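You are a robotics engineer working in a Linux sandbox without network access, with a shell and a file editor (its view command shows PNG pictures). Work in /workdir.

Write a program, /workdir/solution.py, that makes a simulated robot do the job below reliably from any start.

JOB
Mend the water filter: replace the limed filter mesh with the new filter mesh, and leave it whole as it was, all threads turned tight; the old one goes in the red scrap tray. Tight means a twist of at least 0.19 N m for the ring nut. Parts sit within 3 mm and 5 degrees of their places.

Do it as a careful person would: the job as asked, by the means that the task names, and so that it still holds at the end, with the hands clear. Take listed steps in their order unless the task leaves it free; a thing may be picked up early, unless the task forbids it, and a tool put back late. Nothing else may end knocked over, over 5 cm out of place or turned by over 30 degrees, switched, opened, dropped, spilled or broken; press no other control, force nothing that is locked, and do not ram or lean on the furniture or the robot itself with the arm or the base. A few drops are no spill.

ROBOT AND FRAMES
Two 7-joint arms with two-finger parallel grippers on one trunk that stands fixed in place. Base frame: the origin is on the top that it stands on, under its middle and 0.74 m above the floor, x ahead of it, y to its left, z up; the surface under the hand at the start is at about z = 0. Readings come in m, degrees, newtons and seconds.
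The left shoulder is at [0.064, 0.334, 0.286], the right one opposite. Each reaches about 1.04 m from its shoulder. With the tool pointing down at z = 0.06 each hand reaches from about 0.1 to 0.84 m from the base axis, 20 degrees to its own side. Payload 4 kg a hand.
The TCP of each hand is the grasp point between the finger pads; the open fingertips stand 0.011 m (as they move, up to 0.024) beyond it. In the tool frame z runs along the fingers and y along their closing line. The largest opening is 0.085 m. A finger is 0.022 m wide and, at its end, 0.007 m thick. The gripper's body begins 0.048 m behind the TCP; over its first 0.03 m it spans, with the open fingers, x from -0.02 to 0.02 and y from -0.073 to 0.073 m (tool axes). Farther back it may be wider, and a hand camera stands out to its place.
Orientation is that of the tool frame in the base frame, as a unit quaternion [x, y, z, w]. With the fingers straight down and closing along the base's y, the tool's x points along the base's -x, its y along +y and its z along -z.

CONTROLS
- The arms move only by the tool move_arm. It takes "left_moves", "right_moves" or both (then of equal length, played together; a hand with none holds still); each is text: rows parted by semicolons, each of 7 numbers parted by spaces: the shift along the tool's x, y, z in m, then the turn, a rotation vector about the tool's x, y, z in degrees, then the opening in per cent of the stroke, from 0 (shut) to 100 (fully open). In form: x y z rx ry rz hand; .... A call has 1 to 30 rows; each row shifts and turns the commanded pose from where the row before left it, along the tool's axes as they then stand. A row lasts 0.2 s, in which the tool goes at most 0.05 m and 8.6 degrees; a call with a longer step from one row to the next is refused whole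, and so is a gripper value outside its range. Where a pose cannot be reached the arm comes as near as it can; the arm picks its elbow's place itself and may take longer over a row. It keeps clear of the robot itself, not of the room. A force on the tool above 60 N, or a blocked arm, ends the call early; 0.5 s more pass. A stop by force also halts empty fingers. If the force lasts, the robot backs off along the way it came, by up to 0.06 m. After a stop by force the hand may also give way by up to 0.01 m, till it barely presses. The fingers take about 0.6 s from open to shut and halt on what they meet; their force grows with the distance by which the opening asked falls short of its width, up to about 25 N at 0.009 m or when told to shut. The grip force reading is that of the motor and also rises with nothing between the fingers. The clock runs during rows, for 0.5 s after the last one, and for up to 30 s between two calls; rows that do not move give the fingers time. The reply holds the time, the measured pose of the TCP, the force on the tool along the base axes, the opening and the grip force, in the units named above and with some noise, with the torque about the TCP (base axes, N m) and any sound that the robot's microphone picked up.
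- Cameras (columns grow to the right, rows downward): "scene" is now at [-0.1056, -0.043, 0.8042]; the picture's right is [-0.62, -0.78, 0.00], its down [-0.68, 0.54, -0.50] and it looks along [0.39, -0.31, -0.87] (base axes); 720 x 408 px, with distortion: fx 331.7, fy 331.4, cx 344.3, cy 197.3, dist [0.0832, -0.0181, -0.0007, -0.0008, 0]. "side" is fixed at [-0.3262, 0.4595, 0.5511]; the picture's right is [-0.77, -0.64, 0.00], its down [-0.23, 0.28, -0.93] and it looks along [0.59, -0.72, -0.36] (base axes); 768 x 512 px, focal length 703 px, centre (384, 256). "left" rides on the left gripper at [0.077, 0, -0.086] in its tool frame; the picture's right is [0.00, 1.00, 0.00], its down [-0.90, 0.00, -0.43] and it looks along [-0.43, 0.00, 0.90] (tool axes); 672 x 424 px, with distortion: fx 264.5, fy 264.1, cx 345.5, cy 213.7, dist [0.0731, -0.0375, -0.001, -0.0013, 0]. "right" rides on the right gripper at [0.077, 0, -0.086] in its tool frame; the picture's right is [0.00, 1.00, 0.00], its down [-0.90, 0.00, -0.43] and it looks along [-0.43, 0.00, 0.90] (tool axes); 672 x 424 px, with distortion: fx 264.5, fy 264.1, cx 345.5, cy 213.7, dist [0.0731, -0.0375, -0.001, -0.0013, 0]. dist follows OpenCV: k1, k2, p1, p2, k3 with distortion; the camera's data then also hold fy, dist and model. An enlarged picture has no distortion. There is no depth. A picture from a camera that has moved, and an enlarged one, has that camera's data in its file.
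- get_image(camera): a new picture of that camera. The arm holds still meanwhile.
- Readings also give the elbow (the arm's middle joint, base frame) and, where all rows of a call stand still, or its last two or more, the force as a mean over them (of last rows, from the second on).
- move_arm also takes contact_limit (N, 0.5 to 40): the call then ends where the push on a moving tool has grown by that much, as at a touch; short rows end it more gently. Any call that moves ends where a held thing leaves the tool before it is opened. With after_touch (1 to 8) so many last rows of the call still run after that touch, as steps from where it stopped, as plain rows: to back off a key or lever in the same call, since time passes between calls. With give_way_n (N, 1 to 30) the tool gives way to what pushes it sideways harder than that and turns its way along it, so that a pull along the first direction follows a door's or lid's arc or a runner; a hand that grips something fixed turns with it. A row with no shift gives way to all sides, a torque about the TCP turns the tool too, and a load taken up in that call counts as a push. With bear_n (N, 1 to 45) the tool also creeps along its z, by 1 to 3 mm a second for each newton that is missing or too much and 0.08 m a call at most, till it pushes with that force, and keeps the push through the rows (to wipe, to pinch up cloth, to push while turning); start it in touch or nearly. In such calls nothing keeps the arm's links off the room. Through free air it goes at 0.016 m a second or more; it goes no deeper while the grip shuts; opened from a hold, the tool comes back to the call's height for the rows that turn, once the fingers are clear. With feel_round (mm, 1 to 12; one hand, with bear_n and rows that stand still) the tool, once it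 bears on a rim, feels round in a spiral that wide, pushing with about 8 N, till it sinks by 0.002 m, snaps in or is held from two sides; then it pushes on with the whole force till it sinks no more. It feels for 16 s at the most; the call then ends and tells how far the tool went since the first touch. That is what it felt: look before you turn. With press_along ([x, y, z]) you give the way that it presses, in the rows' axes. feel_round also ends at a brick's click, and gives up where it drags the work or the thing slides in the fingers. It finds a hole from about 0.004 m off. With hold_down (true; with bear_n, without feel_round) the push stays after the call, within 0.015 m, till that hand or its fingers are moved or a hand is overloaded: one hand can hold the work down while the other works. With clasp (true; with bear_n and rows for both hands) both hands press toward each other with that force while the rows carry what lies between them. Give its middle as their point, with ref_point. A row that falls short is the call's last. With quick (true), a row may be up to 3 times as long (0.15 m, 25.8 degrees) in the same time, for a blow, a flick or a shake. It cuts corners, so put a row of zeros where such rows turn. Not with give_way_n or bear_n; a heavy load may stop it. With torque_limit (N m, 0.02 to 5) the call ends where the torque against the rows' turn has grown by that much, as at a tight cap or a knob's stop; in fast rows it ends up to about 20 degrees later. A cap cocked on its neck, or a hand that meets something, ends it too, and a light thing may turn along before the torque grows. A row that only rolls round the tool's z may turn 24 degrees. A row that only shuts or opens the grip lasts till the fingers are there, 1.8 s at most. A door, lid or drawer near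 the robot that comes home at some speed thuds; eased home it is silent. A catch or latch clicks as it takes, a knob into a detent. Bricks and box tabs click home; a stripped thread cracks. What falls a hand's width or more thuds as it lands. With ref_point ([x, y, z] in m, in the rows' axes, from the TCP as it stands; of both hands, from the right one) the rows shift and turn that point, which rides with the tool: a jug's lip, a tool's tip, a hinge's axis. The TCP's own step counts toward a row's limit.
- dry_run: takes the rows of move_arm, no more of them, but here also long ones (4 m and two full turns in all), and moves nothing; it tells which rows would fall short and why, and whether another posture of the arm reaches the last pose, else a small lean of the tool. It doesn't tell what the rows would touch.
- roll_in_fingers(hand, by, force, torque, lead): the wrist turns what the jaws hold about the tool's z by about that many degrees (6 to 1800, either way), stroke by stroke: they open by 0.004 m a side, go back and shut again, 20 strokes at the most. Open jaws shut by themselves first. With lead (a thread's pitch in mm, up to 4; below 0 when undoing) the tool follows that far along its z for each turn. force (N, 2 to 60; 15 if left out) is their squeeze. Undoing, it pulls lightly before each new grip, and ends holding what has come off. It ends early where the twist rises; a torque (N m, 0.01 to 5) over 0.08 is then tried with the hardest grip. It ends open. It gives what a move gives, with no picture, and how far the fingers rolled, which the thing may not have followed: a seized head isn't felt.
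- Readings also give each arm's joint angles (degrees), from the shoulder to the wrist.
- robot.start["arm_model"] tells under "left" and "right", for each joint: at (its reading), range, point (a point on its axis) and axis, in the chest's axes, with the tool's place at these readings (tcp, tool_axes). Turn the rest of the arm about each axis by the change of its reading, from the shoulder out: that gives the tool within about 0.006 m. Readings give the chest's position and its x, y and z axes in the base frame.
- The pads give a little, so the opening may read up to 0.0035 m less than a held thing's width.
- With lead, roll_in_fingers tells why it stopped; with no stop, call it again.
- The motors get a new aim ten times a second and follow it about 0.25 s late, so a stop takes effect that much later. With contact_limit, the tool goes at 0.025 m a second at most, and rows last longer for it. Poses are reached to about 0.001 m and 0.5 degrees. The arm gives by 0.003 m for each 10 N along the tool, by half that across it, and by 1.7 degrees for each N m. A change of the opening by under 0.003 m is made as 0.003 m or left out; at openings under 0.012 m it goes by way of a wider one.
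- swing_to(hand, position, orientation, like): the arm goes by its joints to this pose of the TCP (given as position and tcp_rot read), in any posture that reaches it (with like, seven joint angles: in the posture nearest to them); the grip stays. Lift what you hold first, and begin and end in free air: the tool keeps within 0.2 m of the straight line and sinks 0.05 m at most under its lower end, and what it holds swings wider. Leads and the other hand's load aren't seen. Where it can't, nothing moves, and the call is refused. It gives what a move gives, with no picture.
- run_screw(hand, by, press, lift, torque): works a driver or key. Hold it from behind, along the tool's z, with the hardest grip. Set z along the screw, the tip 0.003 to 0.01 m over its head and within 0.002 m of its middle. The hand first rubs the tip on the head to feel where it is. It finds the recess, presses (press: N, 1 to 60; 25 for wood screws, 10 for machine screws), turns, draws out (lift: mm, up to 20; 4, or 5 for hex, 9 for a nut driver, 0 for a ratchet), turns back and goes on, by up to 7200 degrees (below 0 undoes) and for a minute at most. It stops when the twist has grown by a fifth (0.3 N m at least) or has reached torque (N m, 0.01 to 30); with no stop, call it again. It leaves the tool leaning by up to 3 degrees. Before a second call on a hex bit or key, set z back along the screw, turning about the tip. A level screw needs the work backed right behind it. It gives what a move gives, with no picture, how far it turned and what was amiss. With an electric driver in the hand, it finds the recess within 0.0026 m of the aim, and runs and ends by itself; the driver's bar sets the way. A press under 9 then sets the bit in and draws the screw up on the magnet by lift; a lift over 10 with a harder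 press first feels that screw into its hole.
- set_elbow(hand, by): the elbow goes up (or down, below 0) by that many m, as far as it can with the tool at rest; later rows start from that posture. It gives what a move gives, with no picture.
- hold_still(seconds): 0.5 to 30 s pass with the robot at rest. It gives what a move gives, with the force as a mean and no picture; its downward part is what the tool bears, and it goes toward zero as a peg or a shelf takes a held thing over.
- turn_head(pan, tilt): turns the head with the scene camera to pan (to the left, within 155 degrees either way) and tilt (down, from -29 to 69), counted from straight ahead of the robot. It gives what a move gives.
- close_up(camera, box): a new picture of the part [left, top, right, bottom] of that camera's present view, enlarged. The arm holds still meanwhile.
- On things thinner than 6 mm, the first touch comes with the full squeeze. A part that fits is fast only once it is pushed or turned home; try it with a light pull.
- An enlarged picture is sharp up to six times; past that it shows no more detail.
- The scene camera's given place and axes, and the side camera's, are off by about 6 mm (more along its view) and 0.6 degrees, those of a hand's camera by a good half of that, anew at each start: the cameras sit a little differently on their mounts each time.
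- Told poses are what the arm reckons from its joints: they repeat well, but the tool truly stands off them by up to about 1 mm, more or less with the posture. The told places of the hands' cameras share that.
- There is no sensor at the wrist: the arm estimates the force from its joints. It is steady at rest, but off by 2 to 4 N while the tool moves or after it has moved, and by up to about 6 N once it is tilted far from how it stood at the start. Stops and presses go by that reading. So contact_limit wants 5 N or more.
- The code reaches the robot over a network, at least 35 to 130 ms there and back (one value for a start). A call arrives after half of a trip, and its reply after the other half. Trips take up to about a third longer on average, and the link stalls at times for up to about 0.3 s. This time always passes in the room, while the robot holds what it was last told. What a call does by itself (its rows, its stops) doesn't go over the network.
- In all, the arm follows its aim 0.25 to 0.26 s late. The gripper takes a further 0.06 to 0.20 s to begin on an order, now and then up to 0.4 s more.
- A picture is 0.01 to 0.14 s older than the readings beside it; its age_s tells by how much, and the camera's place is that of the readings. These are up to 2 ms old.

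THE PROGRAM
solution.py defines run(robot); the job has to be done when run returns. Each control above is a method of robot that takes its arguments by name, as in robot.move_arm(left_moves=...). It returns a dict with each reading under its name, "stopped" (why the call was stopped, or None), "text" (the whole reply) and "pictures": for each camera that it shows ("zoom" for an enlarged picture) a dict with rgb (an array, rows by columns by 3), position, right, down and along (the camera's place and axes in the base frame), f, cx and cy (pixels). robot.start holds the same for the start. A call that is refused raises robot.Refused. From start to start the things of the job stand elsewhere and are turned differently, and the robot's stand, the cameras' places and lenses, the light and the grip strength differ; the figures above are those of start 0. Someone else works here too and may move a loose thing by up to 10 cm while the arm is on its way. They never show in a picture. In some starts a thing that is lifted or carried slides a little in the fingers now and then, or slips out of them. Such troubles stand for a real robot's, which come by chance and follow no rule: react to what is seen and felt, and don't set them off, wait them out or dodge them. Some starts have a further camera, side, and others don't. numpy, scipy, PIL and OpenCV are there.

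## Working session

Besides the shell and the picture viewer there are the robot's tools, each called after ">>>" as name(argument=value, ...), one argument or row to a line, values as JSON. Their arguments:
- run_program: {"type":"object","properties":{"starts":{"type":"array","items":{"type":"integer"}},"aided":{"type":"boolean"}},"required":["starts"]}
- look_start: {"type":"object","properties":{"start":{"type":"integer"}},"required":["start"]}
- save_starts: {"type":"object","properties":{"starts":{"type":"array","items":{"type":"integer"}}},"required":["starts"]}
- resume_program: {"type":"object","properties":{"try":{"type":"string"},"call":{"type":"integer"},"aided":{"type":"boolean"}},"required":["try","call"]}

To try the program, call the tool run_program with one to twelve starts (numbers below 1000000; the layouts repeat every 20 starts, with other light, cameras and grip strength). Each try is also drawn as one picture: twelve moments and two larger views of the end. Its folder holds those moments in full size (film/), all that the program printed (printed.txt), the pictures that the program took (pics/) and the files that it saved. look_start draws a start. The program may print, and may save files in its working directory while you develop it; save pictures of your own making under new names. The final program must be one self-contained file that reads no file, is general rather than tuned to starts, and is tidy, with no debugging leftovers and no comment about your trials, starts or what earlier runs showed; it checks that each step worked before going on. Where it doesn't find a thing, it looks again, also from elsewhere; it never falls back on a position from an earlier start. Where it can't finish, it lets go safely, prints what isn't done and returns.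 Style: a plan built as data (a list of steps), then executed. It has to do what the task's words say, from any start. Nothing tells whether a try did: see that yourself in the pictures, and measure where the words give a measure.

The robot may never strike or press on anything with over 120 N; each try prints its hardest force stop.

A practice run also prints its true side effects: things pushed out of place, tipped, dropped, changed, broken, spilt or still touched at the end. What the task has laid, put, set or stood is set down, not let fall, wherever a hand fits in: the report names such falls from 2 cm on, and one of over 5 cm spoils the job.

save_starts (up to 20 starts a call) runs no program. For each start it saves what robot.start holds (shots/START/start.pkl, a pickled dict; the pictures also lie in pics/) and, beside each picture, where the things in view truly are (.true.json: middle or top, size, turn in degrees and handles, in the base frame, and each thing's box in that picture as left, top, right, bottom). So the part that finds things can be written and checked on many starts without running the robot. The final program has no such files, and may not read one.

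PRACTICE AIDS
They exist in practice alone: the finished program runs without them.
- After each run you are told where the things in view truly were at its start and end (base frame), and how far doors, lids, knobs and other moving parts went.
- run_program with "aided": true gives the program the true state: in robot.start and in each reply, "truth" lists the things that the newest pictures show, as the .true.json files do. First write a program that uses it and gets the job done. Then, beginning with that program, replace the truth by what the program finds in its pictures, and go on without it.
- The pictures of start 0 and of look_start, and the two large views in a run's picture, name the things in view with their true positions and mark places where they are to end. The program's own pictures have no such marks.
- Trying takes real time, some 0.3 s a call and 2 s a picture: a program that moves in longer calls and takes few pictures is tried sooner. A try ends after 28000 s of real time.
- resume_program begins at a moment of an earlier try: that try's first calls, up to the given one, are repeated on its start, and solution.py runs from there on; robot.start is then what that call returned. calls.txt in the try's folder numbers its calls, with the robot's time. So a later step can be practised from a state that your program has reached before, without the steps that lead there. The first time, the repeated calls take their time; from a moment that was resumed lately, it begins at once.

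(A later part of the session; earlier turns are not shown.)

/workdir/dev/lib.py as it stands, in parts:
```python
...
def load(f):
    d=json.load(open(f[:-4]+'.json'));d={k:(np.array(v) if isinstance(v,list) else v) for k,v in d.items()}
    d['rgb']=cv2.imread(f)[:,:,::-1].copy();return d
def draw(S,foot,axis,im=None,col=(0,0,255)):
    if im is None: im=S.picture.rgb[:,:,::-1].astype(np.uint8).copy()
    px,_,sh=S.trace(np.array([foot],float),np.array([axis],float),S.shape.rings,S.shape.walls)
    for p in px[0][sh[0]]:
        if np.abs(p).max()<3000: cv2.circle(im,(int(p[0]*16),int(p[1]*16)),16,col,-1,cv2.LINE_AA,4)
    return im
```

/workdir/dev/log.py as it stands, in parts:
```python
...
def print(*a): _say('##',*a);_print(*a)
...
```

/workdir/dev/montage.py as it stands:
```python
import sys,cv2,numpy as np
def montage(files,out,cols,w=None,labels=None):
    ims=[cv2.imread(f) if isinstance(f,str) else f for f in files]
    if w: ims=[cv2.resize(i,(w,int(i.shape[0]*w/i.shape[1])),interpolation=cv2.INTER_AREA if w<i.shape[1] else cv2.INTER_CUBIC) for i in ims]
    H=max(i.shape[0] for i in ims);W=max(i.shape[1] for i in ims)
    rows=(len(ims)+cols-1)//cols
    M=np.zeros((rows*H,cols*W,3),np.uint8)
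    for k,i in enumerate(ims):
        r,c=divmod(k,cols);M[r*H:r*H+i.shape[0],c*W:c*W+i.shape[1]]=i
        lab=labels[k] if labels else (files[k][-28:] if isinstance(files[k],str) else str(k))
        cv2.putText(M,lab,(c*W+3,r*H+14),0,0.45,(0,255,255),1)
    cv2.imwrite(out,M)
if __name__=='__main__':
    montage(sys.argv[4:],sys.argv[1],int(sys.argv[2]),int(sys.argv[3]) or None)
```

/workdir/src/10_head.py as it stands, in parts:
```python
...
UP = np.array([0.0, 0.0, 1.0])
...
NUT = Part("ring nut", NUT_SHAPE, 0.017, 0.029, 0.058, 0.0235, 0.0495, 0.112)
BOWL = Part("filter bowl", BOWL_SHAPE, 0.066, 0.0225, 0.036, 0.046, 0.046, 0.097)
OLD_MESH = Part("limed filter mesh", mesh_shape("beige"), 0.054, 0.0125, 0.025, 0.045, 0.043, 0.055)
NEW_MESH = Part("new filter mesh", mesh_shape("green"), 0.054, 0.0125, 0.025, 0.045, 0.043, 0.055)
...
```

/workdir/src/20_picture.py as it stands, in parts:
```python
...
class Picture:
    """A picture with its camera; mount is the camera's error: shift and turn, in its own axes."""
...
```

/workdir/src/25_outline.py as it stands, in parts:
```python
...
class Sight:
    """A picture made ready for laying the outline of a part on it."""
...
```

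```bash
cd /workdir && cat src/50_eye.py src/60_job.py
```

```text
# ---------------------------------------------------------------------------- the hands' cameras

class Eye:
    """The camera of one hand."""

    def __init__(self, arm):
        self.arm, self.mount = arm, np.zeros(6)
        self.lens = arm.link.robot.start["pictures"][arm.side]
        self.offset = arm.axes.T @ (self.lens["position"] - arm.position)
        self.ways = {name: arm.axes.T @ self.lens[name] for name in ("right", "down", "along")}

    def wide(self):
        reply = self.arm.link.call("get_image", camera=self.arm.side)
        return Picture(reply["pictures"][self.arm.side], self.mount)

    def close(self, centre, radius):
        """An enlarged picture of what lies round a point."""
        arm = self.arm
        ways = {name: arm.axes @ way for name, way in self.ways.items()}
        whole = Picture({**self.lens, **ways, "position": arm.position + arm.axes @ self.offset}, self.mount)
        return arm.link.enlarged(arm.side, whole, centre, radius)

    def calibrate(self, sightings, height):
        """Learn the camera's error from sightings (picture, point) of one point at about this height."""
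        told = [(point - picture.origin) @ picture.axes for picture, point in sightings]

        def misfit(guess):
            terms = [guess[:3] / 0.004, guess[3:6] / np.radians(0.4), [(guess[8] - height) / 0.0005]]
            for (picture, _), seen in zip(sightings, told):
                picture.remount(guess[:6])
                miss = (guess[6:] - picture.origin) @ picture.axes - seen
                depth = (miss @ unit(seen)) * unit(seen)
                terms.append((miss - depth) / 0.0003 + depth / (0.015 * np.linalg.norm(seen)))
            return np.concatenate(terms)

        start = np.concatenate([self.mount, np.mean([point for _, point in sightings], axis=0)])
        answer = optimize.least_squares(misfit, start, x_scale=0.001, loss="soft_l1")
        self.mount = answer.x[:6]
        return answer.x[6:], np.sqrt(np.mean(answer.fun ** 2))


# ---------------------------------------------------------------------------- what is where

STAND_OFF = 0.07        # from this far back a hand looks at what it is about to take
PARK = np.array([0.36, 0.0, 0.36, 0.0, 0.0])
HEADINGS = np.arange(0.0, 360.0, 15.0)
TILTS = (0.0, 15.0, -15.0, 25.0, -25.0, 35.0, -35.0, 45.0, 55.0)
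SURE = 0.36             # an outline that matches this well is the part


def poses_at(points, headings, tilts):
    """Every pose made of one of these points, headings and tilts."""
    return np.array([(*point, heading, tilt) for point in np.atleast_2d(points) for heading in headings for tilt in tilts])


@dataclass
class Hold:
    """A part in the fingers; its place there is given in the tool frame."""
    arm: Arm
    part: Part
    inside: Place = None

    @property
    def place(self):
        return Place(self.arm.position + self.arm.axes @ self.inside.foot, self.arm.axes @ self.inside.axis)

    @property
    def lean(self):
        """The hand's tilt at which the part is upright."""
        return np.degrees(np.arctan2(self.inside.axis[0], -self.inside.axis[2]))

    @property
    def firm(self):
        return -0.007 < self.arm.width - self.part.width < 0.004

    @property
    def balls(self):
        """Balls of the tool frame that fill the part."""
        balls, across = fill(self.part.radius, self.part.height), np.array([0.0, 1.0, 0.0])
        turned = balls[:, :3] @ [np.cross(across, self.inside.axis), across, self.inside.axis]
        return with_radius(self.inside.foot + turned, balls[:, 3])

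    def note(self, place):
        """Keep where the part is; between flat pads it is central, and square to their closing line."""
        flat = self.arm.axes * (1.0, 0.0, 1.0)
        self.inside = Place(flat.T @ (place.foot - self.arm.position), unit(flat.T @ place.axis))

    def poses(self, foot, headings):
        """The hand's poses that stand the part on a point."""
        poses = poses_at(foot, headings, [self.lean])
        return shifted(poses, -axes_of(poses) @ self.inside.foot)


class Bench:
    """Where the filter, the tray and the loose parts are."""

    def __init__(self, filter_xy, tray_points, new_mesh_xy):
        self.filter = filter_xy
        self.places = {NUT: standing(filter_xy, NUT_TIGHT_Z), BOWL: standing(filter_xy, BOWL.seat),
                       OLD_MESH: standing(filter_xy, OLD_MESH.seat), NEW_MESH: standing(new_mesh_xy)}
        self.move_tray(tray_points)

    def move_filter(self, xy):
        for place in filter(self.on_filter, self.places.values()):
            place.foot[:2] += xy - self.filter
        self.filter = np.array(xy)

    def move_tray(self, points):
        self.tray_outline = cv2.convexHull(points[:, :2].astype(np.float32))
        self.tray = np.array(cv2.minAreaRect(self.tray_outline)[0])

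    def on_filter(self, place):
        return place.upright and place.foot[2] > 0.03 and np.linalg.norm(place.foot[:2] - self.filter) < 0.012

    def seated(self, part):
        place = self.places.get(part)
        return place is not None and np.linalg.norm(place.foot - (*self.filter, part.seat)) < 0.003 and place.axis[2] > 0.995

    def in_tray(self, point):
        return cv2.pointPolygonTest(self.tray_outline, (float(point[0]), float(point[1])), False) > 0

    def floor(self, point):
        return TRAY_FLOOR if self.in_tray(point) else 0.0

    def posts(self, work=None):
        """The known things as posts (x, y, radius, height), but for those at a point where the hand has work."""
        posts = [(*self.filter, HEAD_RADIUS, HEAD_HEIGHT), (*self.filter, 0.023, SPIGOT_TOP), (*self.tray, TRAY_RADIUS, TRAY_RIM)]
        for part, place in self.places.items():
            middle, sideways, upward = place.at(part.height / 2), np.linalg.norm(place.axis[:2]), abs(place.axis[2])
            posts.append((*middle[:2], part.radius + sideways * part.height / 3,
                          middle[2] + upward * part.height / 2 + sideways * part.radius))
        return [post for post in posts if work is None or np.linalg.norm(post[:2] - work[:2]) > min(post[2] + 0.008, 0.05)]


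# ---------------------------------------------------------------------------- the job

class Job:
    """The steps of the work, and the looking and handling that they are made of."""

    def __init__(self, robot):
        self.link = Link(robot)
        self.arms = [Arm(self.link, side) for side in ("right", "left")]
        self.eyes = {arm: Eye(arm) for arm in self.arms}
        self.bench = self.room = self.worker = self.heading = self.hold = None
        self.parked = set()

    # choosing poses and going there

    def costs(self, arm, poses, opening, work):
        """How awkward each pose is, with the way out along the fingers; endless where it cannot be had."""
        posts = self.bench.posts(work)
        gaps = np.min([self.room.gap(arm, drawn_back(poses, back), opening, posts) for back in (0.0, STAND_OFF)], axis=0)
        twist = np.abs(wrap(poses[:, 3] - arm.azimuth(poses)))
        costs = np.abs(poses[:, 4]) / 25.0 + twist / 100.0 - np.minimum(gaps, 0.03) / 0.008
        return np.where((gaps > 0.002) & (twist < 145.0), costs, np.inf)

    def ranked(self, arm, poses, opening, work):
        costs = self.costs(arm, poses, opening, work)
        return [poses[k] for k in np.argsort(costs) if np.isfinite(costs[k])]

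    def filter_pose(self, z, twist=0.0):
        return np.array([*self.bench.filter, z, self.heading + twist, 0.0])

    def go(self, arm, goal):
        """Bring a hand to a pose by a clear way; tell whether there was one."""
        if abs(arm.twist()) > 150.0:
            arm.unwind()
        arm.lift_elbow()
        load = self.hold.balls if self.hold and self.hold.arm is arm else np.zeros((0, 4))
        for poses in islice(self.room.routes(arm, goal, arm.width, self.bench.posts(), load), 7):
            if arm.in_reach(poses):
                self.parked.discard(arm)
                arm.follow(poses)
                self.check_hold()
                if np.linalg.norm(arm.position - goal[:3]) > 0.01:
                    raise Setback(f"the {arm.side} hand was stopped on its way")
                arm.lift_elbow()
                return True
        return False

    def go_to_one(self, arm, poses, offset=lambda pose: pose):
        """Go to the first of these poses, offset, to which there is a way; give that pose, or None."""
        self.withdraw(but=arm)
        return next((pose for pose in poses[:6] if self.go(arm, offset(pose))), None)

    def free_spots(self):
        """Points of bare bench near the filter on which the working hand can take a part from above."""
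        spots, posts = self.room.spots[::3], self.bench.posts()
        apart = np.min([np.linalg.norm(spots[:, :2] - post[:2], axis=-1) - post[2] for post in posts], axis=0)
        distance = np.linalg.norm(spots[:, :2] - self.bench.filter, axis=-1)
        near = [k for k in np.argsort(distance) if apart[k] > 0.05][:400]
        poses = poses_at(spots[near] + 0.025 * UP, HEADINGS[::4], [0.0])
        gaps = self.room.gap(self.worker, poses, STROKE, posts).reshape(len(near), -1)
        costs = (distance[near] / 0.1 - np.clip(gaps, 0.0, 0.07).mean(axis=1) / 0.015
                 - np.minimum(apart[near], 0.08) / 0.02 - np.minimum(spots[near, 0], 0.2) / 0.08)
        return spots[near][[k for k in np.argsort(costs) if gaps[k].max() > 0.008][:60:4]]

    # looking

    def bench_view(self, pan):
        self.link.call("turn_head", pan=pan, tilt=60)
        picture = Picture(self.link.call("get_image", camera="scene")["pictures"]["scene"])
        return BenchView(picture, np.vstack([MAST_BALLS] + [arm.body() for arm in self.arms]))

    def see_seal(self, picture):
        """Take the filter's axis from its red seal, if that shows."""
        seal, match = Sight(picture, SEAL_SHAPE).fit(standing(self.bench.filter, SEAL_Z), 0.0015, shifts=np.eye(3)[:2])
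        if match > SURE and np.linalg.norm(seal.foot[:2] - self.bench.filter) < 0.006:
            self.bench.move_filter(seal.foot[:2])

    def see_on_filter(self, sight, part, z):
        """The part's place if it sits on the filter at about this height."""
        start = standing(self.bench.filter, z)
        place, match = sight.fit(start, 0.0015)
        return place if match > SURE and np.linalg.norm((place.foot - start.foot) * (1, 1, 0.5)) < 0.004 else None

    def see_on_bench(self, sight, part, near, reach):
        """The part's place if it stands or lies on the bench or in the tray, within reach of a point."""
        fits = [sight.on_level(part, near * (1, 1, 0), reach)]
        if fits[0][1] < 1.5 * SURE and part is not NUT:
            fits.append(sight.on_level(part, near * (1, 1, 0), reach, lying=True))
        place, match = max(fits, key=lambda fit: fit[1])
        if match < SURE:
            return None
        # Its depth is better known from what it rests on than from its size in the picture.
        middle = place.at(part.height / 2)
        z = self.bench.floor(middle) + (part.height / 2 if place.upright else (part.radius + part.width / 2) / 2)
        ray = middle - sight.picture.origin
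        slide = ray * (z - middle[2]) / ray[2]
        return Place(place.foot + slide, place.axis) if np.linalg.norm(slide) < 0.1 * np.linalg.norm(ray) else None

    def look_at(self, arm, part):
        """Measure a part that should be before the hand; if it is not there, search for it and begin anew."""
        bench, believed = self.bench, self.bench.places[part]
        picture = self.eyes[arm].close(believed.at(part.height / 2), 0.06)
        sight = Sight(picture, part.shape)
        if bench.on_filter(believed):
            if part is not NUT:
                self.see_seal(picture)
            place = self.see_on_filter(sight, part, believed.foot[2])
        else:
            place = self.see_on_bench(sight, part, believed.at(part.height / 2), 0.035)
        if place is None:
            self.search(arm, part)
            raise Setback(f"the {part.name} was not where it should be")
        bench.places[part] = place
        return place

    def search(self, arm, part):
        """Look for a part, round where it was last known and then farther off."""
        near = self.bench.places[part].at(part.height / 2) * (1, 1, 0)
        for picture, centre, reach in self.views(arm, near):
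            sight = Sight(picture, part.shape)
            place = self.see_on_filter(sight, part, part.seat) or self.see_on_bench(sight, part, centre, reach)
            if place:
                self.bench.places[part] = place
                return
        raise Trouble(f"the {part.name} cannot be found")

    def views(self, arm, near):
        """Pictures of the bench from more and more places, each with the middle and reach of what it shows."""
        poses = self.ranked(arm, drawn_back(poses_at(near, HEADINGS, TILTS), 0.19), arm.width, None)
        for _ in range(2):
            pose = self.go_to_one(arm, poses)
            if pose is not None:
                yield self.eyes[arm].close(near, 0.13), near, 0.15
                poses = [other for other in poses if abs(wrap(other[3] - pose[3])) > 100.0]
        self.withdraw()
        view = self.bench_view(0).picture
        tiles = [near + (x, y, 0.0) for x in (0.0, 0.22, -0.22) for y in (0.0, 0.22, -0.22, 0.44, -0.44)]
        for centre in sorted(tiles, key=lambda centre: np.linalg.norm(centre - near)):
            if view.shows(view.project(centre)):
                yield self.link.enlarged("scene", view, centre, 0.16), centre, 0.16

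    def look_in_hand(self):
        """Measure how the held part sits in the fingers, where it may have slid or turned; give the picture."""
        hold = self.hold
        believed, (x, y, z) = hold.place, hold.arm.axes.T
        middle = believed.at(hold.part.shape.middle)
        picture = self.eyes[hold.arm].close(middle, 0.06)
        sight, freedom = Sight(picture, hold.part.shape), {"shifts": (x, z), "turns": (y,)}
        place, match = sight.fit(believed, 0.001, **freedom)
        slides = np.mgrid[-0.012:0.0121:0.002, -0.01:0.0201:0.002, -0.8:0.81:0.1].reshape(3, -1, 1)
        axes = Rotation.from_rotvec(slides[2] * y).apply(believed.axis)
        other, better = sight.best(middle + slides[0] * x + slides[1] * z, axes, 0.002, **freedom)
        if max(match, better) > SURE:
            hold.note(other if better > match + 0.05 else place)
        return picture

    def look_at_tray(self, arm):
        """Find the tray's outline in the hand's picture; tell whether it shows."""
        picture = self.eyes[arm].wide()
        red = cv2.morphologyEx((hue(picture.logs(1.0), "red") > 0.6).astype(np.uint8), cv2.MORPH_OPEN, disc(4))
        points = picture.on_level(np.argwhere(red)[::5, ::-1].astype(float), TRAY_RIM / 2) if red.any() else np.zeros((0, 3))
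        points = points[(np.linalg.norm(points[:, :2] - self.bench.tray, axis=-1) < 0.22)
                        & (np.linalg.norm(points[:, :2] - self.bench.filter, axis=-1) > 0.06)]
< truncated lines 299-329 >
...y to it; tell whether one had."""
        believed = self.bench.places[part]
        grip, axis = believed.at(part.grip), believed.axis
        grasp = self.go_to_one(arm, grasps, lambda pose: drawn_back(pose, STAND_OFF))
        if grasp is None:
            return False
        arm.fingers(part.opening)
        seen = self.look_at(arm, part)
        if np.linalg.norm(seen.at(part.grip) - grip) > 0.01 or seen.axis @ axis < 0.97:
            raise Setback(f"the {part.name} is not quite where it was thought to be")
        grasp = shifted(grasp, seen.at(part.grip) - grip)
        if not seen.upright:
            grasp[3] += wrap(bearing(seen.axis) - bearing(axis))
        if self.bench.on_filter(seen) and part in (NUT, BOWL):
            grasp[:2] = (grasp[:2] + self.bench.filter) / 2
        arm.settle(drawn_back(grasp, STAND_OFF))
        if not arm.feel(grasp) and not arm.feel(grasp):
            arm.move(drawn_back(grasp, STAND_OFF))
            raise Setback(f"the fingers met something on the way to the {part.name}")
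        return True

    def take(self, arm, part, grasps):
        """Grasp a part and lift it clear; tell whether the hand could get to it."""
        if not self.approach(arm, part, grasps):
            return False
        place, hold = self.bench.places[part], Hold(arm, part)
        on_filter = self.bench.on_filter(place)
        if part is NUT and on_filter:
            place = self.unscrew(arm)
        else:
            arm.fingers(0.0)
        if not hold.firm:
            self.let_go(arm, part)
            raise Setback(f"the fingers did not get the {part.name}")
        hold.note(place)
        self.hold = hold
        del self.bench.places[part]
        clear = part.over + 0.02 if on_filter else 0.05
        arm.move(shifted(arm.pose, max(clear - place.foot[2], 0.02) * UP), step=0.008)
        self.check_hold()
        self.look_in_hand()
        return True

    def unscrew(self, arm):
        """Undo the ring nut till it is off its thread and still held; give its place then."""
        foot = self.bench.places[NUT].foot
        for _ in range(4):
            start = arm.position[2]
            reply = arm.work("roll_in_fingers", hand=arm.side, by=-600, force=25, lead=-NUT_PITCH_MM)
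            if "still held" in reply["text"]:
                arm.opening = 0.0
                return standing(self.bench.filter, arm.position[2] - NUT.grip)
            foot[2] = min(foot[2] + arm.position[2] - start, NUT.seat)
            arm.fingers(NUT.opening)
            arm.unwind()
            arm.settle(self.filter_pose(foot[2] + NUT.grip))
        self.let_go(arm, NUT)
        raise Setback("the ring nut has not come off")

    def let_go(self, arm, part):
        """Open the fingers and draw them back."""
        if self.hold:
            self.hold, self.bench.places[part] = None, self.hold.place
        arm.fingers(part.opening)
        arm.move(drawn_back(arm.pose, STAND_OFF))

    def lower(self, foot, heading, height):
        """Bring the held part upright to a height over a point and down till it touches; give what is left to go."""
        hold = self.hold
        hold.arm.settle(hold.poses(foot + height * UP, [heading])[0])
        self.check_hold()
        for _ in range(2):
            hold.arm.feel(hold.poses(foot - 0.008 * UP, [heading])[0])
            self.check_hold()
            if hold.place.foot[2] - foot[2] < 0.002:
                break
        return hold.place.foot[2] - foot[2]

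    def hover(self, feet, height):
        """Bring the held part to a height over the first of these points that has a way; give point and heading."""
        hold = self.hold
        poses = [pose for foot in feet for pose in self.ranked(hold.arm, hold.poses(foot, HEADINGS), hold.part.opening, foot)[:2]]
        pose = self.go_to_one(hold.arm, poses, lambda pose: shifted(pose, height * UP))
        if pose is None:
            raise Trouble(f"the {hold.arm.side} hand finds no way to set the {hold.part.name} down")
        return pose[:3] + axes_of(pose) @ hold.inside.foot, pose[3]

    def set_down(self, foot, heading, height):
        """Stand the held part on the point under it, and see that it stands."""
        arm, part = self.hold.arm, self.hold.part
        self.look_in_hand()
        if self.lower(foot, heading, height) > 0.008:
            arm.move(shifted(arm.pose, height * UP))
            raise Setback(f"something is under the {part.name}")
        self.let_go(arm, part)
        self.look_at(arm, part)

    def set_aside(self):
        self.set_down(*self.hover(self.free_spots(), 0.03), 0.03)

    def fetch(self, part, foot, headings, tilts):
        """Get a part into the working hand so that it can be stood on a point, by way of a free spot if need be."""
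        worker = self.worker
        costs = {tilt: self.costs(worker, poses_at(foot + part.grip * UP, headings, [tilt]), part.opening, foot).min() for tilt in tilts}
        ways = [(worker, [tilt]) for tilt in sorted(costs, key=costs.get) if np.isfinite(costs[tilt])]
        ways += [(arm, TILTS) for arm in sorted(self.arms, key=lambda arm: arm is not worker)]
        for _ in range(5):
            hold = self.hold
            if hold and hold.arm is worker and abs(hold.lean) < max(tilts) + 7.0:
                if self.ranked(worker, hold.poses(foot, headings), part.opening, foot):
                    return
            if hold:
                self.set_aside()
            middle = self.bench.places[part].at(part.height / 2)
            if not any(self.take(arm, part, self.ranked(arm, self.grasps(part, some), part.opening, middle)) for arm, some in ways):
                break
        raise Trouble(f"no hand can bring the {part.name} to its place")

    # the steps

    def park(self):
        """Raise both hands and turn them to their own sides."""
        for arm in self.arms:
            start = arm.polar(arm.pose, arm.twist())
            raised = np.array([start[0] - 0.02, start[1], PARK[2], start[3], 0.0])
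            drawn_in = np.array([PARK[0] + 0.02, start[1], PARK[2], 0.6 * start[3], 0.0])
            if not arm.follow(arm.sweep([start, raised, drawn_in, PARK])):
                raise Setback(f"the {arm.side} arm did not reach its resting place")
            arm.lift_elbow()
            self.parked.add(arm)

    def survey(self):
        """Find the filter, the new mesh and the tray, and map what else stands on the bench."""
        wanted = {"the filter": ("blue", 0.04, (6e-4, 5e-3), 0.1),
                  "the new mesh": ("green", 0.035, (8e-5, 1.8e-3), 0.045),
                  "the scrap tray": ("red", 0.02, (3e-3, 4e-2), 0.125)}
        found, views = {}, []
        for pan in (0, -45, 45):
            views.append(self.bench_view(pan))
            for name in wanted.keys() - found.keys():
                for points in views[-1].patches(*wanted[name])[:1]:
                    found[name] = points
            if len(found) == len(wanted):
                break
        else:
            raise Trouble(f"{' and '.join(wanted.keys() - found.keys())} cannot be seen")
        self.bench = Bench(found["the filter"].mean(axis=0)[:2], found["the scrap tray"], found["the new mesh"].mean(axis=0))
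        self.room = Room(self.arms, views[0], self.bench.posts())

    def measure_filter(self):
        """Choose the working hand, and find the filter's axis and that camera's error from several views."""
        bench = self.bench

        def awkwardness(arm):
            at_filter = self.costs(arm, poses_at((*bench.filter, 0.066), HEADINGS, [0.0]), STROKE, bench.filter)
            at_tray = self.costs(arm, poses_at((*bench.tray, 0.05), HEADINGS, TILTS), OLD_MESH.opening, bench.tray)
            return np.median(at_filter) + at_tray.min() + abs(np.linalg.norm(bench.filter - arm.shoulder[:2]) - 0.45) / 0.2

        arm = self.worker = min(self.arms, key=awkwardness)
        self.heading = arm.azimuth(np.append(bench.filter, 0.0))
        sightings = []
        for z, twist in ((0.22, 0.0), (0.14, 90.0), (0.2, 45.0), (0.14, -90.0), (0.14, 0.0)):
            if self.go(arm, self.filter_pose(z, twist)):
                near, reach = bench.places[NUT].foot, 0.012 if sightings else 0.05
                picture = self.eyes[arm].close(near, 0.045 + reach)
                place, match = Sight(picture, NUT_SHAPE).on_level(NUT, near, reach)
                if match > 0.8 * SURE:
                    sightings.append((picture, place.at(NUT.height)))
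                    bench.move_filter(picture.on_level(picture.project(place.at(NUT.height)), NUT_TIGHT_Z + NUT.height)[:2])
        if len(sightings) < 3:
            raise Setback("the ring nut was not seen from enough sides")
        point, misfit = self.eyes[arm].calibrate(sightings, NUT_TIGHT_Z + NUT.height)
        bench.move_filter(point[:2])
        if misfit > 2.5:
            raise Setback("the views of the ring nut do not agree")

    def put_aside(self, part):
        """Take a part off the filter and stand it on the bench."""
        if not self.hold and self.bench.on_filter(self.bench.places[part]):
            if not self.take(self.worker, part, [self.filter_pose(self.bench.places[part].foot[2] + part.grip)]):
                raise Trouble("the hand finds no way to the filter")
        if self.hold:
            self.set_aside()

    def scrap(self, part):
        """Stand a part in the tray."""
        bench = self.bench
        if self.hold or not bench.in_tray(bench.places[part].at(part.height / 2)):
            self.fetch(part, np.append(bench.tray, TRAY_FLOOR), HEADINGS, TILTS)
            foot, heading = self.hover([np.append(bench.tray, TRAY_FLOOR)], 0.09)
            if not self.look_at_tray(self.worker):
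                raise Trouble("the scrap tray cannot be found")
            if np.linalg.norm(bench.tray - foot[:2]) > 0.02:
                raise Setback("the scrap tray is not quite where it was thought to be")
            self.set_down((foot + np.append(bench.tray, TRAY_FLOOR)) / 2, heading, TRAY_RIM + 0.015)
            self.look_at_tray(self.worker)
        if not bench.in_tray(bench.places[part].at(part.height / 2)):
            raise Setback(f"the {part.name} is not in the tray")

    def fit(self, part):
        """Put a part on the filter head, all the way down."""
        arm, bench, height = self.worker, self.bench, part.over + 0.012 - part.seat
        if bench.seated(part):
            return
        self.fetch(part, np.append(bench.filter, part.seat), [self.heading], TILTS[:3])
        if self.go_to_one(arm, self.hold.poses(np.append(bench.filter, part.seat + height + 0.008), [self.heading])) is None:
            raise Trouble("the hand finds no way to the filter")
        picture = self.look_in_hand()
        if part is NEW_MESH:
            self.see_seal(picture)
        if abs(self.hold.lean) > 25.0:
            raise Setback(f"the {part.name} has turned in the fingers")
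        if self.lower(np.append(bench.filter, part.seat), self.heading, height) > 0.002:
            arm.work("move_arm", **arm.moves([[0.0] * 6] * 15), bear_n=5, feel_round=4, press_along=list(-arm.axes[2]))
            self.check_hold()
        if self.hold.place.foot[2] - part.seat > 0.002:
            self.look_in_hand()
        if self.hold.place.foot[2] - part.seat > 0.002:
            arm.move(shifted(arm.pose, (part.seat + height - self.hold.place.foot[2]) * UP), step=0.008)
            self.check_hold()
            raise Setback(f"the {part.name} did not go home")
        self.let_go(arm, part)
        self.look_at(arm, part)
        if not bench.seated(part):
            raise Setback(f"the {part.name} does not sit right")

    def tighten(self):
        """Screw the ring nut home."""
        arm, places = self.worker, self.bench.places
        if self.hold or not self.bench.on_filter(places[NUT]):
            self.fit(NUT)
        if not self.approach(arm, NUT, [self.filter_pose(places[NUT].foot[2] + NUT.grip)]):
            raise Trouble("the hand finds no way to the filter")
        start = arm.position[2]
        for _ in range(3):
            reply = arm.work("roll_in_fingers", hand=arm.side, by=600, force=25, lead=NUT_PITCH_MM, torque=NUT_TORQUE)
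            if reply["stopped"]:
                break
        places[NUT].foot[2] = max(places[NUT].foot[2] + arm.position[2] - start, NUT_TIGHT_Z)
        self.let_go(arm, NUT)
        arm.unwind()
        home = self.look_at(arm, NUT).foot[2] < NUT_TIGHT_Z + 0.0025
        tight = "torque asked for" in reply["text"]
        if tight and not home:
            self.take(arm, NUT, [self.filter_pose(places[NUT].foot[2] + NUT.grip)])
            raise Setback("the ring nut jammed on its thread")
        if not tight:
            raise Setback("the ring nut is not tight yet")

    def withdraw(self, but=None):
        """Bring the arms to their resting places."""
        for arm in self.arms:
            if arm is not but and arm not in self.parked:
                if not self.go(arm, arm.unpolar(PARK)):
                    raise Trouble(f"the {arm.side} arm finds no way back")
                self.parked.add(arm)

    def give_up(self):
        """Set down what is held, on a free spot or else where it is, and draw the hands clear."""
        with suppress(Setback, Trouble, self.link.robot.Refused):
            if self.hold:
                self.set_aside()
        with suppress(Setback, Trouble, self.link.robot.Refused):
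            if self.hold:
                self.lower(self.hold.place.foot * (1, 1, 0), self.hold.arm.pose[3], self.hold.place.foot[2])
                self.let_go(self.hold.arm, self.hold.part)
            if self.room:
                self.withdraw()


PLAN = [
    ("move the hands out of the view", Job.park),
    ("look over the bench", Job.survey),
    ("measure the filter", Job.measure_filter),
    ("unscrew the ring nut and put it aside", Job.put_aside, NUT),
    ("lift off the bowl and put it aside", Job.put_aside, BOWL),
    ("put the limed mesh in the scrap tray", Job.scrap, OLD_MESH),
    ("fit the new mesh", Job.fit, NEW_MESH),
    ("fit the bowl", Job.fit, BOWL),
    ("put the ring nut on", Job.fit, NUT),
    ("tighten the ring nut", Job.tighten),
    ("draw the hands clear", Job.withdraw),
]
ATTEMPTS = 12


def carry_out(job, text, step, *parts):
    for _ in range(ATTEMPTS):
        try:
            return step(job, *parts)
        except Setback as setback:
            print(f"To {text}: {setback}; going on from there.")
    raise Trouble("it went wrong too often")


def run(robot):
    job = Job(robot)
    for number, entry in enumerate(PLAN):
        try:
            carry_out(job, *entry)
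        except (Trouble, robot.Refused) as trouble:
            job.give_up()
            print(f"Stopped: {trouble}. Not done: {'; '.join(rest[0] for rest in PLAN[number:])}.")
            return
    print("The filter is mended.")
```

```bash
cd /workdir && cat dev/log.py dev/lib.py; cat runs/014_start1/log.txt; ls runs/014_start10 runs/014_start10/pics | head -80
```

```text
# ---- dev: logging against the truth (the truth is not used for control)
import pickle as _pk, time as _time
np.set_printoptions(precision=1,suppress=True,linewidth=200)
_LOG=[];_T={};_N=[1];_J=[None];_TAG=[''];_OUT=[];_M=[0]
def _say(*a): _OUT.append('%4d %5.0f '%(_N[0],_J[0].link.readings['t'])+' '.join(str(x) for x in a))
_print=print
def print(*a): _say('##',*a);_print(*a)
_call=Link.call
def _c(self,control,**a):
    r=_call(self,control,**a)
    for t in r.get('truth') or []:
        o=_T.get(t['name']);h=_J[0].hold
        if o and 'centre' in t and t['name'] in('scrap tray','leaflet','filter head') and np.linalg.norm(np.subtract(o['centre'],t['centre']))>.0025: _say('MOVED',t['name'],o['centre'],t['centre'])
        _T[t['name']]=t
    if r.get('stopped') and 'changed by as much' not in r['stopped']: _say('stop',control,r['stopped'][:170])
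    elif r.get('stopped'): _say('touch z',r[[k for k in a if k.endswith('_moves')][0][:-5]+'position'][2])
    if control=='dry_run' and 'fall short' in r['text']: _say('dry',r['text'][:200].replace('\n',' '))
    ex=[l for l in r['text'].split('\n') if l.startswith(('fingers rolled','the left tool','the right tool','sound','heard')) or 'microphone' in l]
    if ex: _say(ex,[round(x.twist()) for x in _J[0].arms] if control.startswith('roll') else '')
    if control in('get_image','close_up'):
        j=_J[0]
        _LOG.append(dict(n=_N[0],pic=list(r['pictures'].values())[0],truth=r.get('truth'),tag=_TAG[0],cam=a['camera'],mount={x.side:e.mount.copy() for x,e in j.eyes.items()}))
    _N[0]+=1
    return r
Link.call=_c
_init=Job.__init__
def _i(self,robot): _J[0]=self;_init(self,robot)
Job.__init__=_i
def _err(part,place):
    t=_T.get(part.name)
    return '' if not t else 'err %s tilt %.0f/%s'%((place.at(part.height/2)-t['centre'])*1e3,np.degrees(np.arccos(min(1,place.axis[2]))),t['tilt'])
_fit=Sight.fit
def _f(self,*a,**k):
    r=_fit(self,*a,**k);_M.append(round(r[1],2));return r
Sight.fit=_f
def _wrap(name,after):
    f=getattr(Job,name)
    def g(self,*a,**k):
        _TAG[0]=name+' '+' '.join(x.name for x in a if isinstance(x,Part))+(self.hold.part.name if self.hold and name=='look_in_hand' else '');del _M[:]
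        pre=(self.hold and self.hold.inside, self.bench and {p:q.foot.copy() for p,q in self.bench.places.items()}, self.bench and self.bench.filter.copy(),_time.process_time())
        r=f(self,*a,**k);after(self,r,pre,*a);return r
    setattr(Job,name,g)
_wrap('look_at',lambda s,r,pre,arm,p:_say('look',arm.side[0],p.name,(r.foot*1e3).round(),'shift',(r.foot-pre[1][p])*1e3,_err(p,r),_M[:],'cpu %.0f'%(_time.process_time()-pre[3])))
_wrap('search',lambda s,r,pre,arm,p:_say('SEARCH',p.name,(s.bench.places[p].foot*1e3).round(),_err(p,s.bench.places[p]),_T.get(p.name),_M[:],'cpu %.0f'%(_time.process_time()-pre[3])))
_wrap('look_in_hand',lambda s,r,pre:_say('hand',s.hold.part.name,s.hold.inside.foot*1e3,'slid',(s.hold.inside.foot-pre[0].foot)*1e3,'lean %.1f'%s.hold.lean,_err(s.hold.part,s.hold.place),_M[:]))
_wrap('look_at_tray',lambda s,r,pre,arm:_say('tray',r,s.bench.tray*1e3,np.array(cv2.minAreaRect(s.bench.tray_outline)[1])*1e3,_T.get('scrap tray',{}).get('centre')))
_seal=Job.see_seal
def _s(self,p):
    o=self.bench.filter.copy();_seal(self,p);_say('  seal',(self.bench.filter-o)*1e3,_M[-1:])
Job.see_seal=_s
_cal=Eye.calibrate
def _k(self,sg,h):
    r=_cal(self,sg,h);_say('calib',self.arm.side,len(sg),self.mount[:3]*1e3,np.degrees(self.mount[3:]),r[0]*1e3,'misfit %.2f'%r[1],_M[:],_T.get('ring nut',{}).get('centre'));return r
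Eye.calibrate=_k
_co=carry_out
def carry_out(job,text,*a): _say('==',text);del _M[:];return _co(job,text,*a)
_run=run
def run(robot):
    try: _run(robot)
    finally:
        _say('cpu',_time.process_time());open('log.txt','w').write('\n'.join(_OUT)+'\n');_pk.dump(_LOG,open('log.pkl','wb'))
import sys,glob,pickle,json,re,time,os
sys.path.insert(0,'/workdir/dev')
from montage import montage
for _f in sorted(glob.glob('/workdir/src/*.py')): exec(compile(open(_f).read(),_f,'exec'))
np.set_printoptions(precision=4,suppress=True,linewidth=200)
def load(f):
    d=json.load(open(f[:-4]+'.json'));d={k:(np.array(v) if isinstance(v,list) else v) for k,v in d.items()}
    d['rgb']=cv2.imread(f)[:,:,::-1].copy();return d
def draw(S,foot,axis,im=None,col=(0,0,255)):
    if im is None: im=S.picture.rgb[:,:,::-1].astype(np.uint8).copy()
    px,_,sh=S.trace(np.array([foot],float),np.array([axis],float),S.shape.rings,S.shape.walls)
    for p in px[0][sh[0]]:
        if np.abs(p).max()<3000: cv2.circle(im,(int(p[0]*16),int(p[1]*16)),16,col,-1,cv2.LINE_AA,4)
    return im
   1     0 == move the hands out of the view
   5    16 == look over the bench
   7    17 == measure the filter
  23    46 calib left 5 [-1.8  0.8 -5.2] [-0.  -0.2 -0. ] [ 214.6 -100.1   59.9] misfit 0.39 [0.64, 0.4, 0.4, 0.49, 0.49, 0.24, 0.53, 0.27, 0.27, 0.52, 0.52, 0.52, 0.47, 0.23, 0.47] [0.215, -0.1, 0.052]
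  23    46 == unscrew the ring nut and put it aside
  27    49 look l ring nut [ 215. -100.   43.] shift [-0.   0.3  0. ] err [-0.4  0.2 -0.5] tilt 0/0 [0.47] cpu 0
  31   122 ['fingers rolled: -600.0'] [0, 0]
  37   139 stop roll_in_fingers it has come off its thread and is still held
  37   139 ['fingers rolled: -200.0'] [0, 0]
  40   142 hand ring nut [-1.8  0.  27.4] slid [-0.9  0.   3.9] lean 0.2 err [ 1.  -1.8 -2.6] tilt 0/1 [0.62, 0.62, 0.62, 0.62]
  45   156 hand ring nut [-2.4  0.  26.9] slid [-0.6  0.  -0.5] lean -0.3 err [-1.   0.5 -2.4] tilt 0/1 [0.71, 0.71, 0.71, 0.71]
  48   162 touch z 0.0246
  52   165 look l ring nut [291.  69.   0.] shift [ 1.4 -0.8  2.3] err [-0.1 -0.2 -0.5] tilt 0/0 [0.73, 0.73, 0.31] cpu 1
  52   165 == lift off the bowl and put it aside
  56   171   seal [0. 0.] [0.35]
  56   171 look l filter bowl [214. -99.  44.] shift [-1.   1.4 -1.6] err [-0.4  0.3 -1.6] tilt 0/0 [0.35, 0.6] cpu 0
  61   181 hand filter bowl [-1.  0. 46.] slid [ 0.2  0.  -0.3] lean -0.7 err [-1.1  0.8 -1.3] tilt 1/0 [0.56, 0.56, 0.41, 0.37]
  64   186 hand filter bowl [-0.7  0.  45.5] slid [ 0.3  0.  -0.4] lean -0.6 err [-1.2 -0.4 -1. ] tilt 0/0 [0.57, 0.57, 0.57, 0.43]
  67   193 touch z 0.0445
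  71   196 look l filter bowl [ 401. -170.    0.] shift [ 1.3 -0.   1. ] err [ 0.  -0.6  0. ] tilt 0/0 [0.75, 0.75, 0.75] cpu 1
  71   196 == put the limed mesh in the scrap tray
  75   201   seal [-0.2  0.2] [0.66]
  75   201 look l limed filter mesh [214. -99.  42.] shift [-0.5  1.  -1.5] err [-0.9  0.9 -1.5] tilt 0/0 [0.66, 0.79] cpu 0
  82   212 hand limed filter mesh [ 0.5  0.  45.3] slid [-0.4  0.   1.1] lean -0.7 err [-0.7  0.8 -2.2] tilt 1/0 [0.74, 0.74, 0.69, 0.69]
  85   217 tray True [ 227.2 -284.5] [161.8 130.3] [0.23, -0.29, 0.018]
  86   217 hand limed filter mesh [ 0.7  0.  44.7] slid [ 0.2  0.  -0.6] lean -0.7 err [-1.3  0.8 -1.9] tilt 0/1 [0.72, 0.72, 0.65, 0.65]
  87   224 touch z 0.0469
  91   227 look l limed filter mesh [ 231. -286.    4.] shift [ 0.  -0.6  1.8] err [-0.3  0.1  0. ] tilt 0/0 [0.82, 0.82, 0.82] cpu 1
  92   227 tray True [ 226.8 -283.5] [163.1 131.8] [0.23, -0.29, 0.018]
  92   227 == fit the new mesh
  96   235 look l new filter mesh [243. 177.   0.] shift [-5.8 -1.2  0. ] err [0.3 0.2 0. ] tilt 0/0 [0.84, 0.84, 0.84] cpu 1
 102   246 hand new filter mesh [-1.8  0.  47.4] slid [-1.3  0.   2.8] lean -0.2 err [-1.5  1.  -2.5] tilt 0/0 [0.77, 0.77, 0.7, 0.77]
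 105   251 hand new filter mesh [-1.3  0.  46.7] slid [ 0.5  0.  -0.6] lean -0.6 err [-1.   1.4 -1.7] tilt 0/0 [0.78, 0.78, 0.69, 0.78]
 105   251   seal [-0.1  0.4] [0.65]
 108   258 touch z 0.0973
 109   259 touch z 0.0975
 110   262 stop move_arm stopped in row 12 (left hand): it sank and bears again, or is held from two sides; the commanded pose is now the measured one
 110   262 ['the left tool went since the first touch: [-0.0003, 0.0001, -0.0093]'] 
 114   265   seal [-0.1 -1. ] [0.64]
 114   265 look l new filter mesh [ 214. -100.   41.] shift [ 0.1 -0.5  0.3] err [-0.4  1.  -1.6] tilt 0/0 [0.64, 0.83] cpu 0
 114   265 == fit the bowl
 118   270 look l filter bowl [ 401. -170.    0.] shift [-0.3 -0.1  0. ] err [-0.2 -0.7  0. ] tilt 0/0 [0.72, 0.72, 0.72] cpu 1
 125   282 hand filter bowl [-0.9  0.  47.9] slid [-0.9  0.   1.6] lean -0.1 err [-0.4  0.3 -1.9] tilt 0/0 [0.6, 0.6, 0.49, 0.45]
 128   286 hand filter bowl [-0.6  0.  47.5] slid [ 0.4  0.  -0.4] lean -0.3 err [-1.2  1.2 -1.7] tilt 0/0 [0.55, 0.55, 0.41, 0.42]
 131   294 touch z 0.0924
 135   298   seal [-0.4 -0. ] [0.39]
 135   298 look l filter bowl [ 214. -100.   44.] shift [-0.   0.4 -0.7] err [-0.6  1.3 -1.7] tilt 0/0 [0.39, 0.55] cpu 0
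 135   298 == put the ring nut on
 139   303 look l ring nut [291.  69.   0.] shift [-0.1 -0.2  0. ] err [-0.2 -0.4 -0.5] tilt 0/0 [0.74, 0.74, 0.74] cpu 1
 145   314 hand ring nut [-0.5  0.  25. ] slid [-1.1  0.   2. ] lean -0.5 err [-0.9  0.5 -1.6] tilt 0/0 [0.72, 0.72, 0.72, 0.72]
 148   318 hand ring nut [ 0.   0.  24.4] slid [ 0.5  0.  -0.6] lean -0.8 err [-0.8  0.7 -1.3] tilt 0/0 [0.73, 0.73, 0.73, 0.73]
 151   325 touch z 0.1189
 152   326 touch z 0.1185
 153   333 stop move_arm stopped in row 15 (left hand): it sank and bears again, or is held from two sides; the commanded pose is now the measured one
 153   333 ['the left tool went since the first touch: [-0.0006, 0.0009, -0.0449]'] 
 157   336 look l ring nut [ 214. -100.   47.] shift [ 0.4  0.2 -1.3] err [-0.9  0.  -2.2] tilt 0/0 [0.52] cpu 0
 157   336 == tighten the ring nut
 161   339 look l ring nut [ 214. -100.   48.] shift [-0.3  0.2  0.3] err [-1.1  0.2 -1.9] tilt 0/0 [0.5] cpu 0
 165   394 ['fingers rolled: 600.0'] [0, 0]
 166   410 stop roll_in_fingers the twist at the wrist rose to the torque asked for
 166   410 ['fingers rolled: 115.0'] [0, -60]
 171   418 look l ring nut [ 214. -100.   43.] shift [ 0.4  0.1 -0. ] err [-0.7  0.3 -0.5] tilt 0/0 [0.49] cpu 0
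 171   418 == draw the hands clear
 174   426 ## The filter is mended.
 174   426 cpu 27.703251024
runs/014_start10:
calls.txt
film
film.png
log.pkl
log.txt
pics
printed.txt
solution.py

runs/014_start10/pics:
000_left.json
000_left.png
000_right.json
000_right.png
000_scene.json
000_scene.png
000_side.json
000_side.png
008_scene.json
008_scene.png
012_zoom.json
012_zoom.png
017_zoom.json
017_zoom.png
021_zoom.json
021_zoom.png
026_zoom.json
026_zoom.png
030_zoom.json
030_zoom.png
034_zoom.json
034_zoom.png
052_zoom.json
052_zoom.png
058_zoom.json
058_zoom.png
066_zoom.json
066_zoom.png
071_zoom.json
071_zoom.png
079_zoom.json
079_zoom.png
082_zoom.json
082_zoom.png
090_zoom.json
090_zoom.png
095_zoom.json
095_zoom.png
103_zoom.json
103_zoom.png
106_right.json
106_right.png
107_zoom.json
107_zoom.png
114_zoom.json
114_zoom.png
115_right.json
115_right.png
126_zoom.json
126_zoom.png
138_zoom.json
138_zoom.png
145_zoom.json
145_zoom.png
149_zoom.json
149_zoom.png
157_zoom.json
157_zoom.png
162_zoom.json
162_zoom.png
170_zoom.json
170_zoom.png
173_zoom.json
173_zoom.png
181_zoom.json
181_zoom.png
185_zoom.json
185_zoom.png
193_zoom.json
```

```bash
cd /workdir && sed -n 255,300p src/60_job.py; cat dev/t3.py; cat dev/montage.py
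```

```text
        points = picture.on_level(np.argwhere(red)[::5, ::-1].astype(float), TRAY_RIM / 2) if red.any() else np.zeros((0, 3))
        points = points[(np.linalg.norm(points[:, :2] - self.bench.tray, axis=-1) < 0.22)
                        & (np.linalg.norm(points[:, :2] - self.bench.filter, axis=-1) > 0.06)]
        if len(points) < 200:
            return False
        self.bench.move_tray(points[np.linalg.norm(points - np.median(points, axis=0), axis=-1) < 0.16])
        return True

    # handling

    def check_hold(self):
        """If the part has left the fingers, search for it and begin anew."""
        hold = self.hold
        if hold and not hold.firm:
            self.hold, self.bench.places[hold.part] = None, standing(hold.place.foot)
            hold.arm.fingers(hold.part.opening)
            hold.arm.move(shifted(hold.arm.pose, 0.04 * UP))
            self.search(hold.arm, hold.part)
            raise Setback(f"the {hold.part.name} slipped out of the fingers")

    def grasps(self, part, tilts):
        """Poses in which a part can be taken so that it can be set down upright."""
        place = self.bench.places[part]
        if place.upright:
            return poses_at(place.at(part.grip), HEADINGS, tilts)
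        toward_top = bearing(place.axis)
        poses = np.vstack([poses_at(place.at(part.grip), [toward_top + 180.0], (45.0, 55.0)),
                           poses_at(place.at(part.grip), [toward_top], (-30.0,))])
        tilt = np.radians(poses[:, 4:5])
        lowest = self.bench.floor(place.foot) + 0.024 * np.cos(tilt) + 0.011 * np.abs(np.sin(tilt))
        return drawn_back(poses, np.maximum(lowest - poses[:, 2:3], 0.0) / np.cos(tilt))

    def approach(self, arm, part, grasps):
        """Bring the open fingers round a part, by the first grasp that has a way to it; tell whether one had."""
        believed = self.bench.places[part]
        grip, axis = believed.at(part.grip), believed.axis
        grasp = self.go_to_one(arm, grasps, lambda pose: drawn_back(pose, STAND_OFF))
        if grasp is None:
            return False
        arm.fingers(part.opening)
        seen = self.look_at(arm, part)
        if np.linalg.norm(seen.at(part.grip) - grip) > 0.01 or seen.axis @ axis < 0.97:
            raise Setback(f"the {part.name} is not quite where it was thought to be")
        grasp = shifted(grasp, seen.at(part.grip) - grip)
        if not seen.upright:
            grasp[3] += wrap(bearing(seen.axis) - bearing(axis))
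exec(open('dev/lib.py').read())
PARTS={p.name:p for p in(NUT,BOWL,OLD_MESH,NEW_MESH)}
L={e['n']:e for e in pickle.load(open('runs/013_start4/log.pkl','rb'))}
mount=np.array([.0019,-.001,-.001,0,0,0])
def rmap(ns,name,rs,hs,outer):
    acc=0
    for n in ns:
        e=L[n];p=PARTS[name];c=np.array({t['name']:t for t in e['truth']}[name]['centre'])
        P=Picture(e['pic'],mount);S=Sight(P,p.shape);pl=Place(c-p.height/2*UP,UP)
        if not(name=='filter bowl' and n in(64,140)): pl,m=S.fit(pl,.001,shifts=np.eye(3)[:2])
        F=cv2.GaussianBlur(S.edges,(0,0),.8)*2
        rings=[(r,h,0 if outer else 1,1) for h in hs for r in rs]
        px,on,sh=S.trace(pl.foot[None],UP[None],rings)
        nr=-(unit(on)@[1,1j])**2;f=sample(F,px);a=np.tanh(f[...,0]*nr.real+f[...,1]*nr.imag)
        acc=acc+((a*sh).reshape(len(hs),len(rs),-1).sum(-1)/sh.reshape(len(hs),len(rs),-1).sum(-1))/len(ns)
    mx=(acc==ndimage.maximum_filter(acc,5))&(acc>.3)
    print(name,ns,sorted([(round(acc[i,j],2),round(rs[j]*1e3,1),round(hs[i]*1e3,1)) for i,j in np.argwhere(mx)],reverse=True)[:12])
    return cv2.resize(cv2.applyColorMap(np.clip(acc*300,0,255).astype(np.uint8),cv2.COLORMAP_JET)[::-1],(450,900),interpolation=0)
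rs=np.arange(.006,.031,.0001);hs=np.arange(-.002,.069,.0002)
np.set_printoptions(legacy='1.25')
montage([rmap((80,125,73),'filter bowl',rs,hs,0),rmap((64,140),'filter bowl',rs,hs,0),rmap((103,121,113),'new filter mesh',rs,hs,0),rmap((51,58,144,151),'ring nut',rs,hs,0)],'view/a.png',4)
rmap((85,121),'limed filter mesh',rs,hs,0) if 0 else 0
rmap((103,113),'new filter mesh',rs,hs,1);rmap((85,98),'limed filter mesh',rs,hs,0)
ims=[cv2.resize(L[n]['pic']['rgb'][60:400,190:490,::-1],None,fx=2,fy=2,interpolation=cv2.INTER_CUBIC) for n in(80,140,121)]
montage(ims,'view/b.png',3)
import sys,cv2,numpy as np
def montage(files,out,cols,w=None,labels=None):
    ims=[cv2.imread(f) if isinstance(f,str) else f for f in files]
    if w: ims=[cv2.resize(i,(w,int(i.shape[0]*w/i.shape[1])),interpolation=cv2.INTER_AREA if w<i.shape[1] else cv2.INTER_CUBIC) for i in ims]
    H=max(i.shape[0] for i in ims);W=max(i.shape[1] for i in ims)
    rows=(len(ims)+cols-1)//cols
    M=np.zeros((rows*H,cols*W,3),np.uint8)
    for k,i in enumerate(ims):
        r,c=divmod(k,cols);M[r*H:r*H+i.shape[0],c*W:c*W+i.shape[1]]=i
        lab=labels[k] if labels else (files[k][-28:] if isinstance(files[k],str) else str(k))
        cv2.putText(M,lab,(c*W+3,r*H+14),0,0.45,(0,255,255),1)
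    cv2.imwrite(out,M)
if __name__=='__main__':
    montage(sys.argv[4:],sys.argv[1],int(sys.argv[2]),int(sys.argv[3]) or None)
```

```bash
cd /workdir && cat > dev/t4.py <<'EOF'
exec(open('dev/lib.py').read())
PARTS={p.name:p for p in(NUT,BOWL,OLD_MESH,NEW_MESH)}
L=pickle.load(open(sys.argv[1]+'/log.pkl','rb'))
ns=[int(x) for x in sys.argv[2:]]
ims=[];labs=[]
for e in L:
    if ns and e['n'] not in ns: continue
    if not ns and not e['tag'].startswith('look_in_hand'): continue
    name=[p for p in PARTS if p in e['tag']]
    P=Picture(e['pic'],e['mount'].get(e['cam'],np.zeros(6)))
    im=P.rgb[:,:,::-1].astype(np.uint8).copy()
    if name and e['truth']:
        p=PARTS[name[0]];t={t['name']:t for t in e['truth']}.get(p.name)
        if t:
            S=Sight(P,p.shape);im=draw(S,np.array(t['centre'])-p.height/2*UP,UP)
    ims.append(im);labs.append('%d %s'%(e['n'],e['tag']))
montage(ims,'view/a.png',3,labels=labs)
print(labs)
EOF
python3 dev/t4.py runs/014_start10 41 46 85 122 126 145 148 155 170
```

```text
Traceback (most recent call last):
  File "/workdir/dev/t4.py", line 17, in <module>
    montage(ims,'view/a.png',3,labels=labs)
    ~~~~~~~^^^^^^^^^^^^^^^^^^^^^^^^^^^^^^^^
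  File "/workdir/dev/montage.py", line 5, in montage
    H=max(i.shape[0] for i in ims);W=max(i.shape[1] for i in ims)
ValueError: max() iterable argument is empty
```

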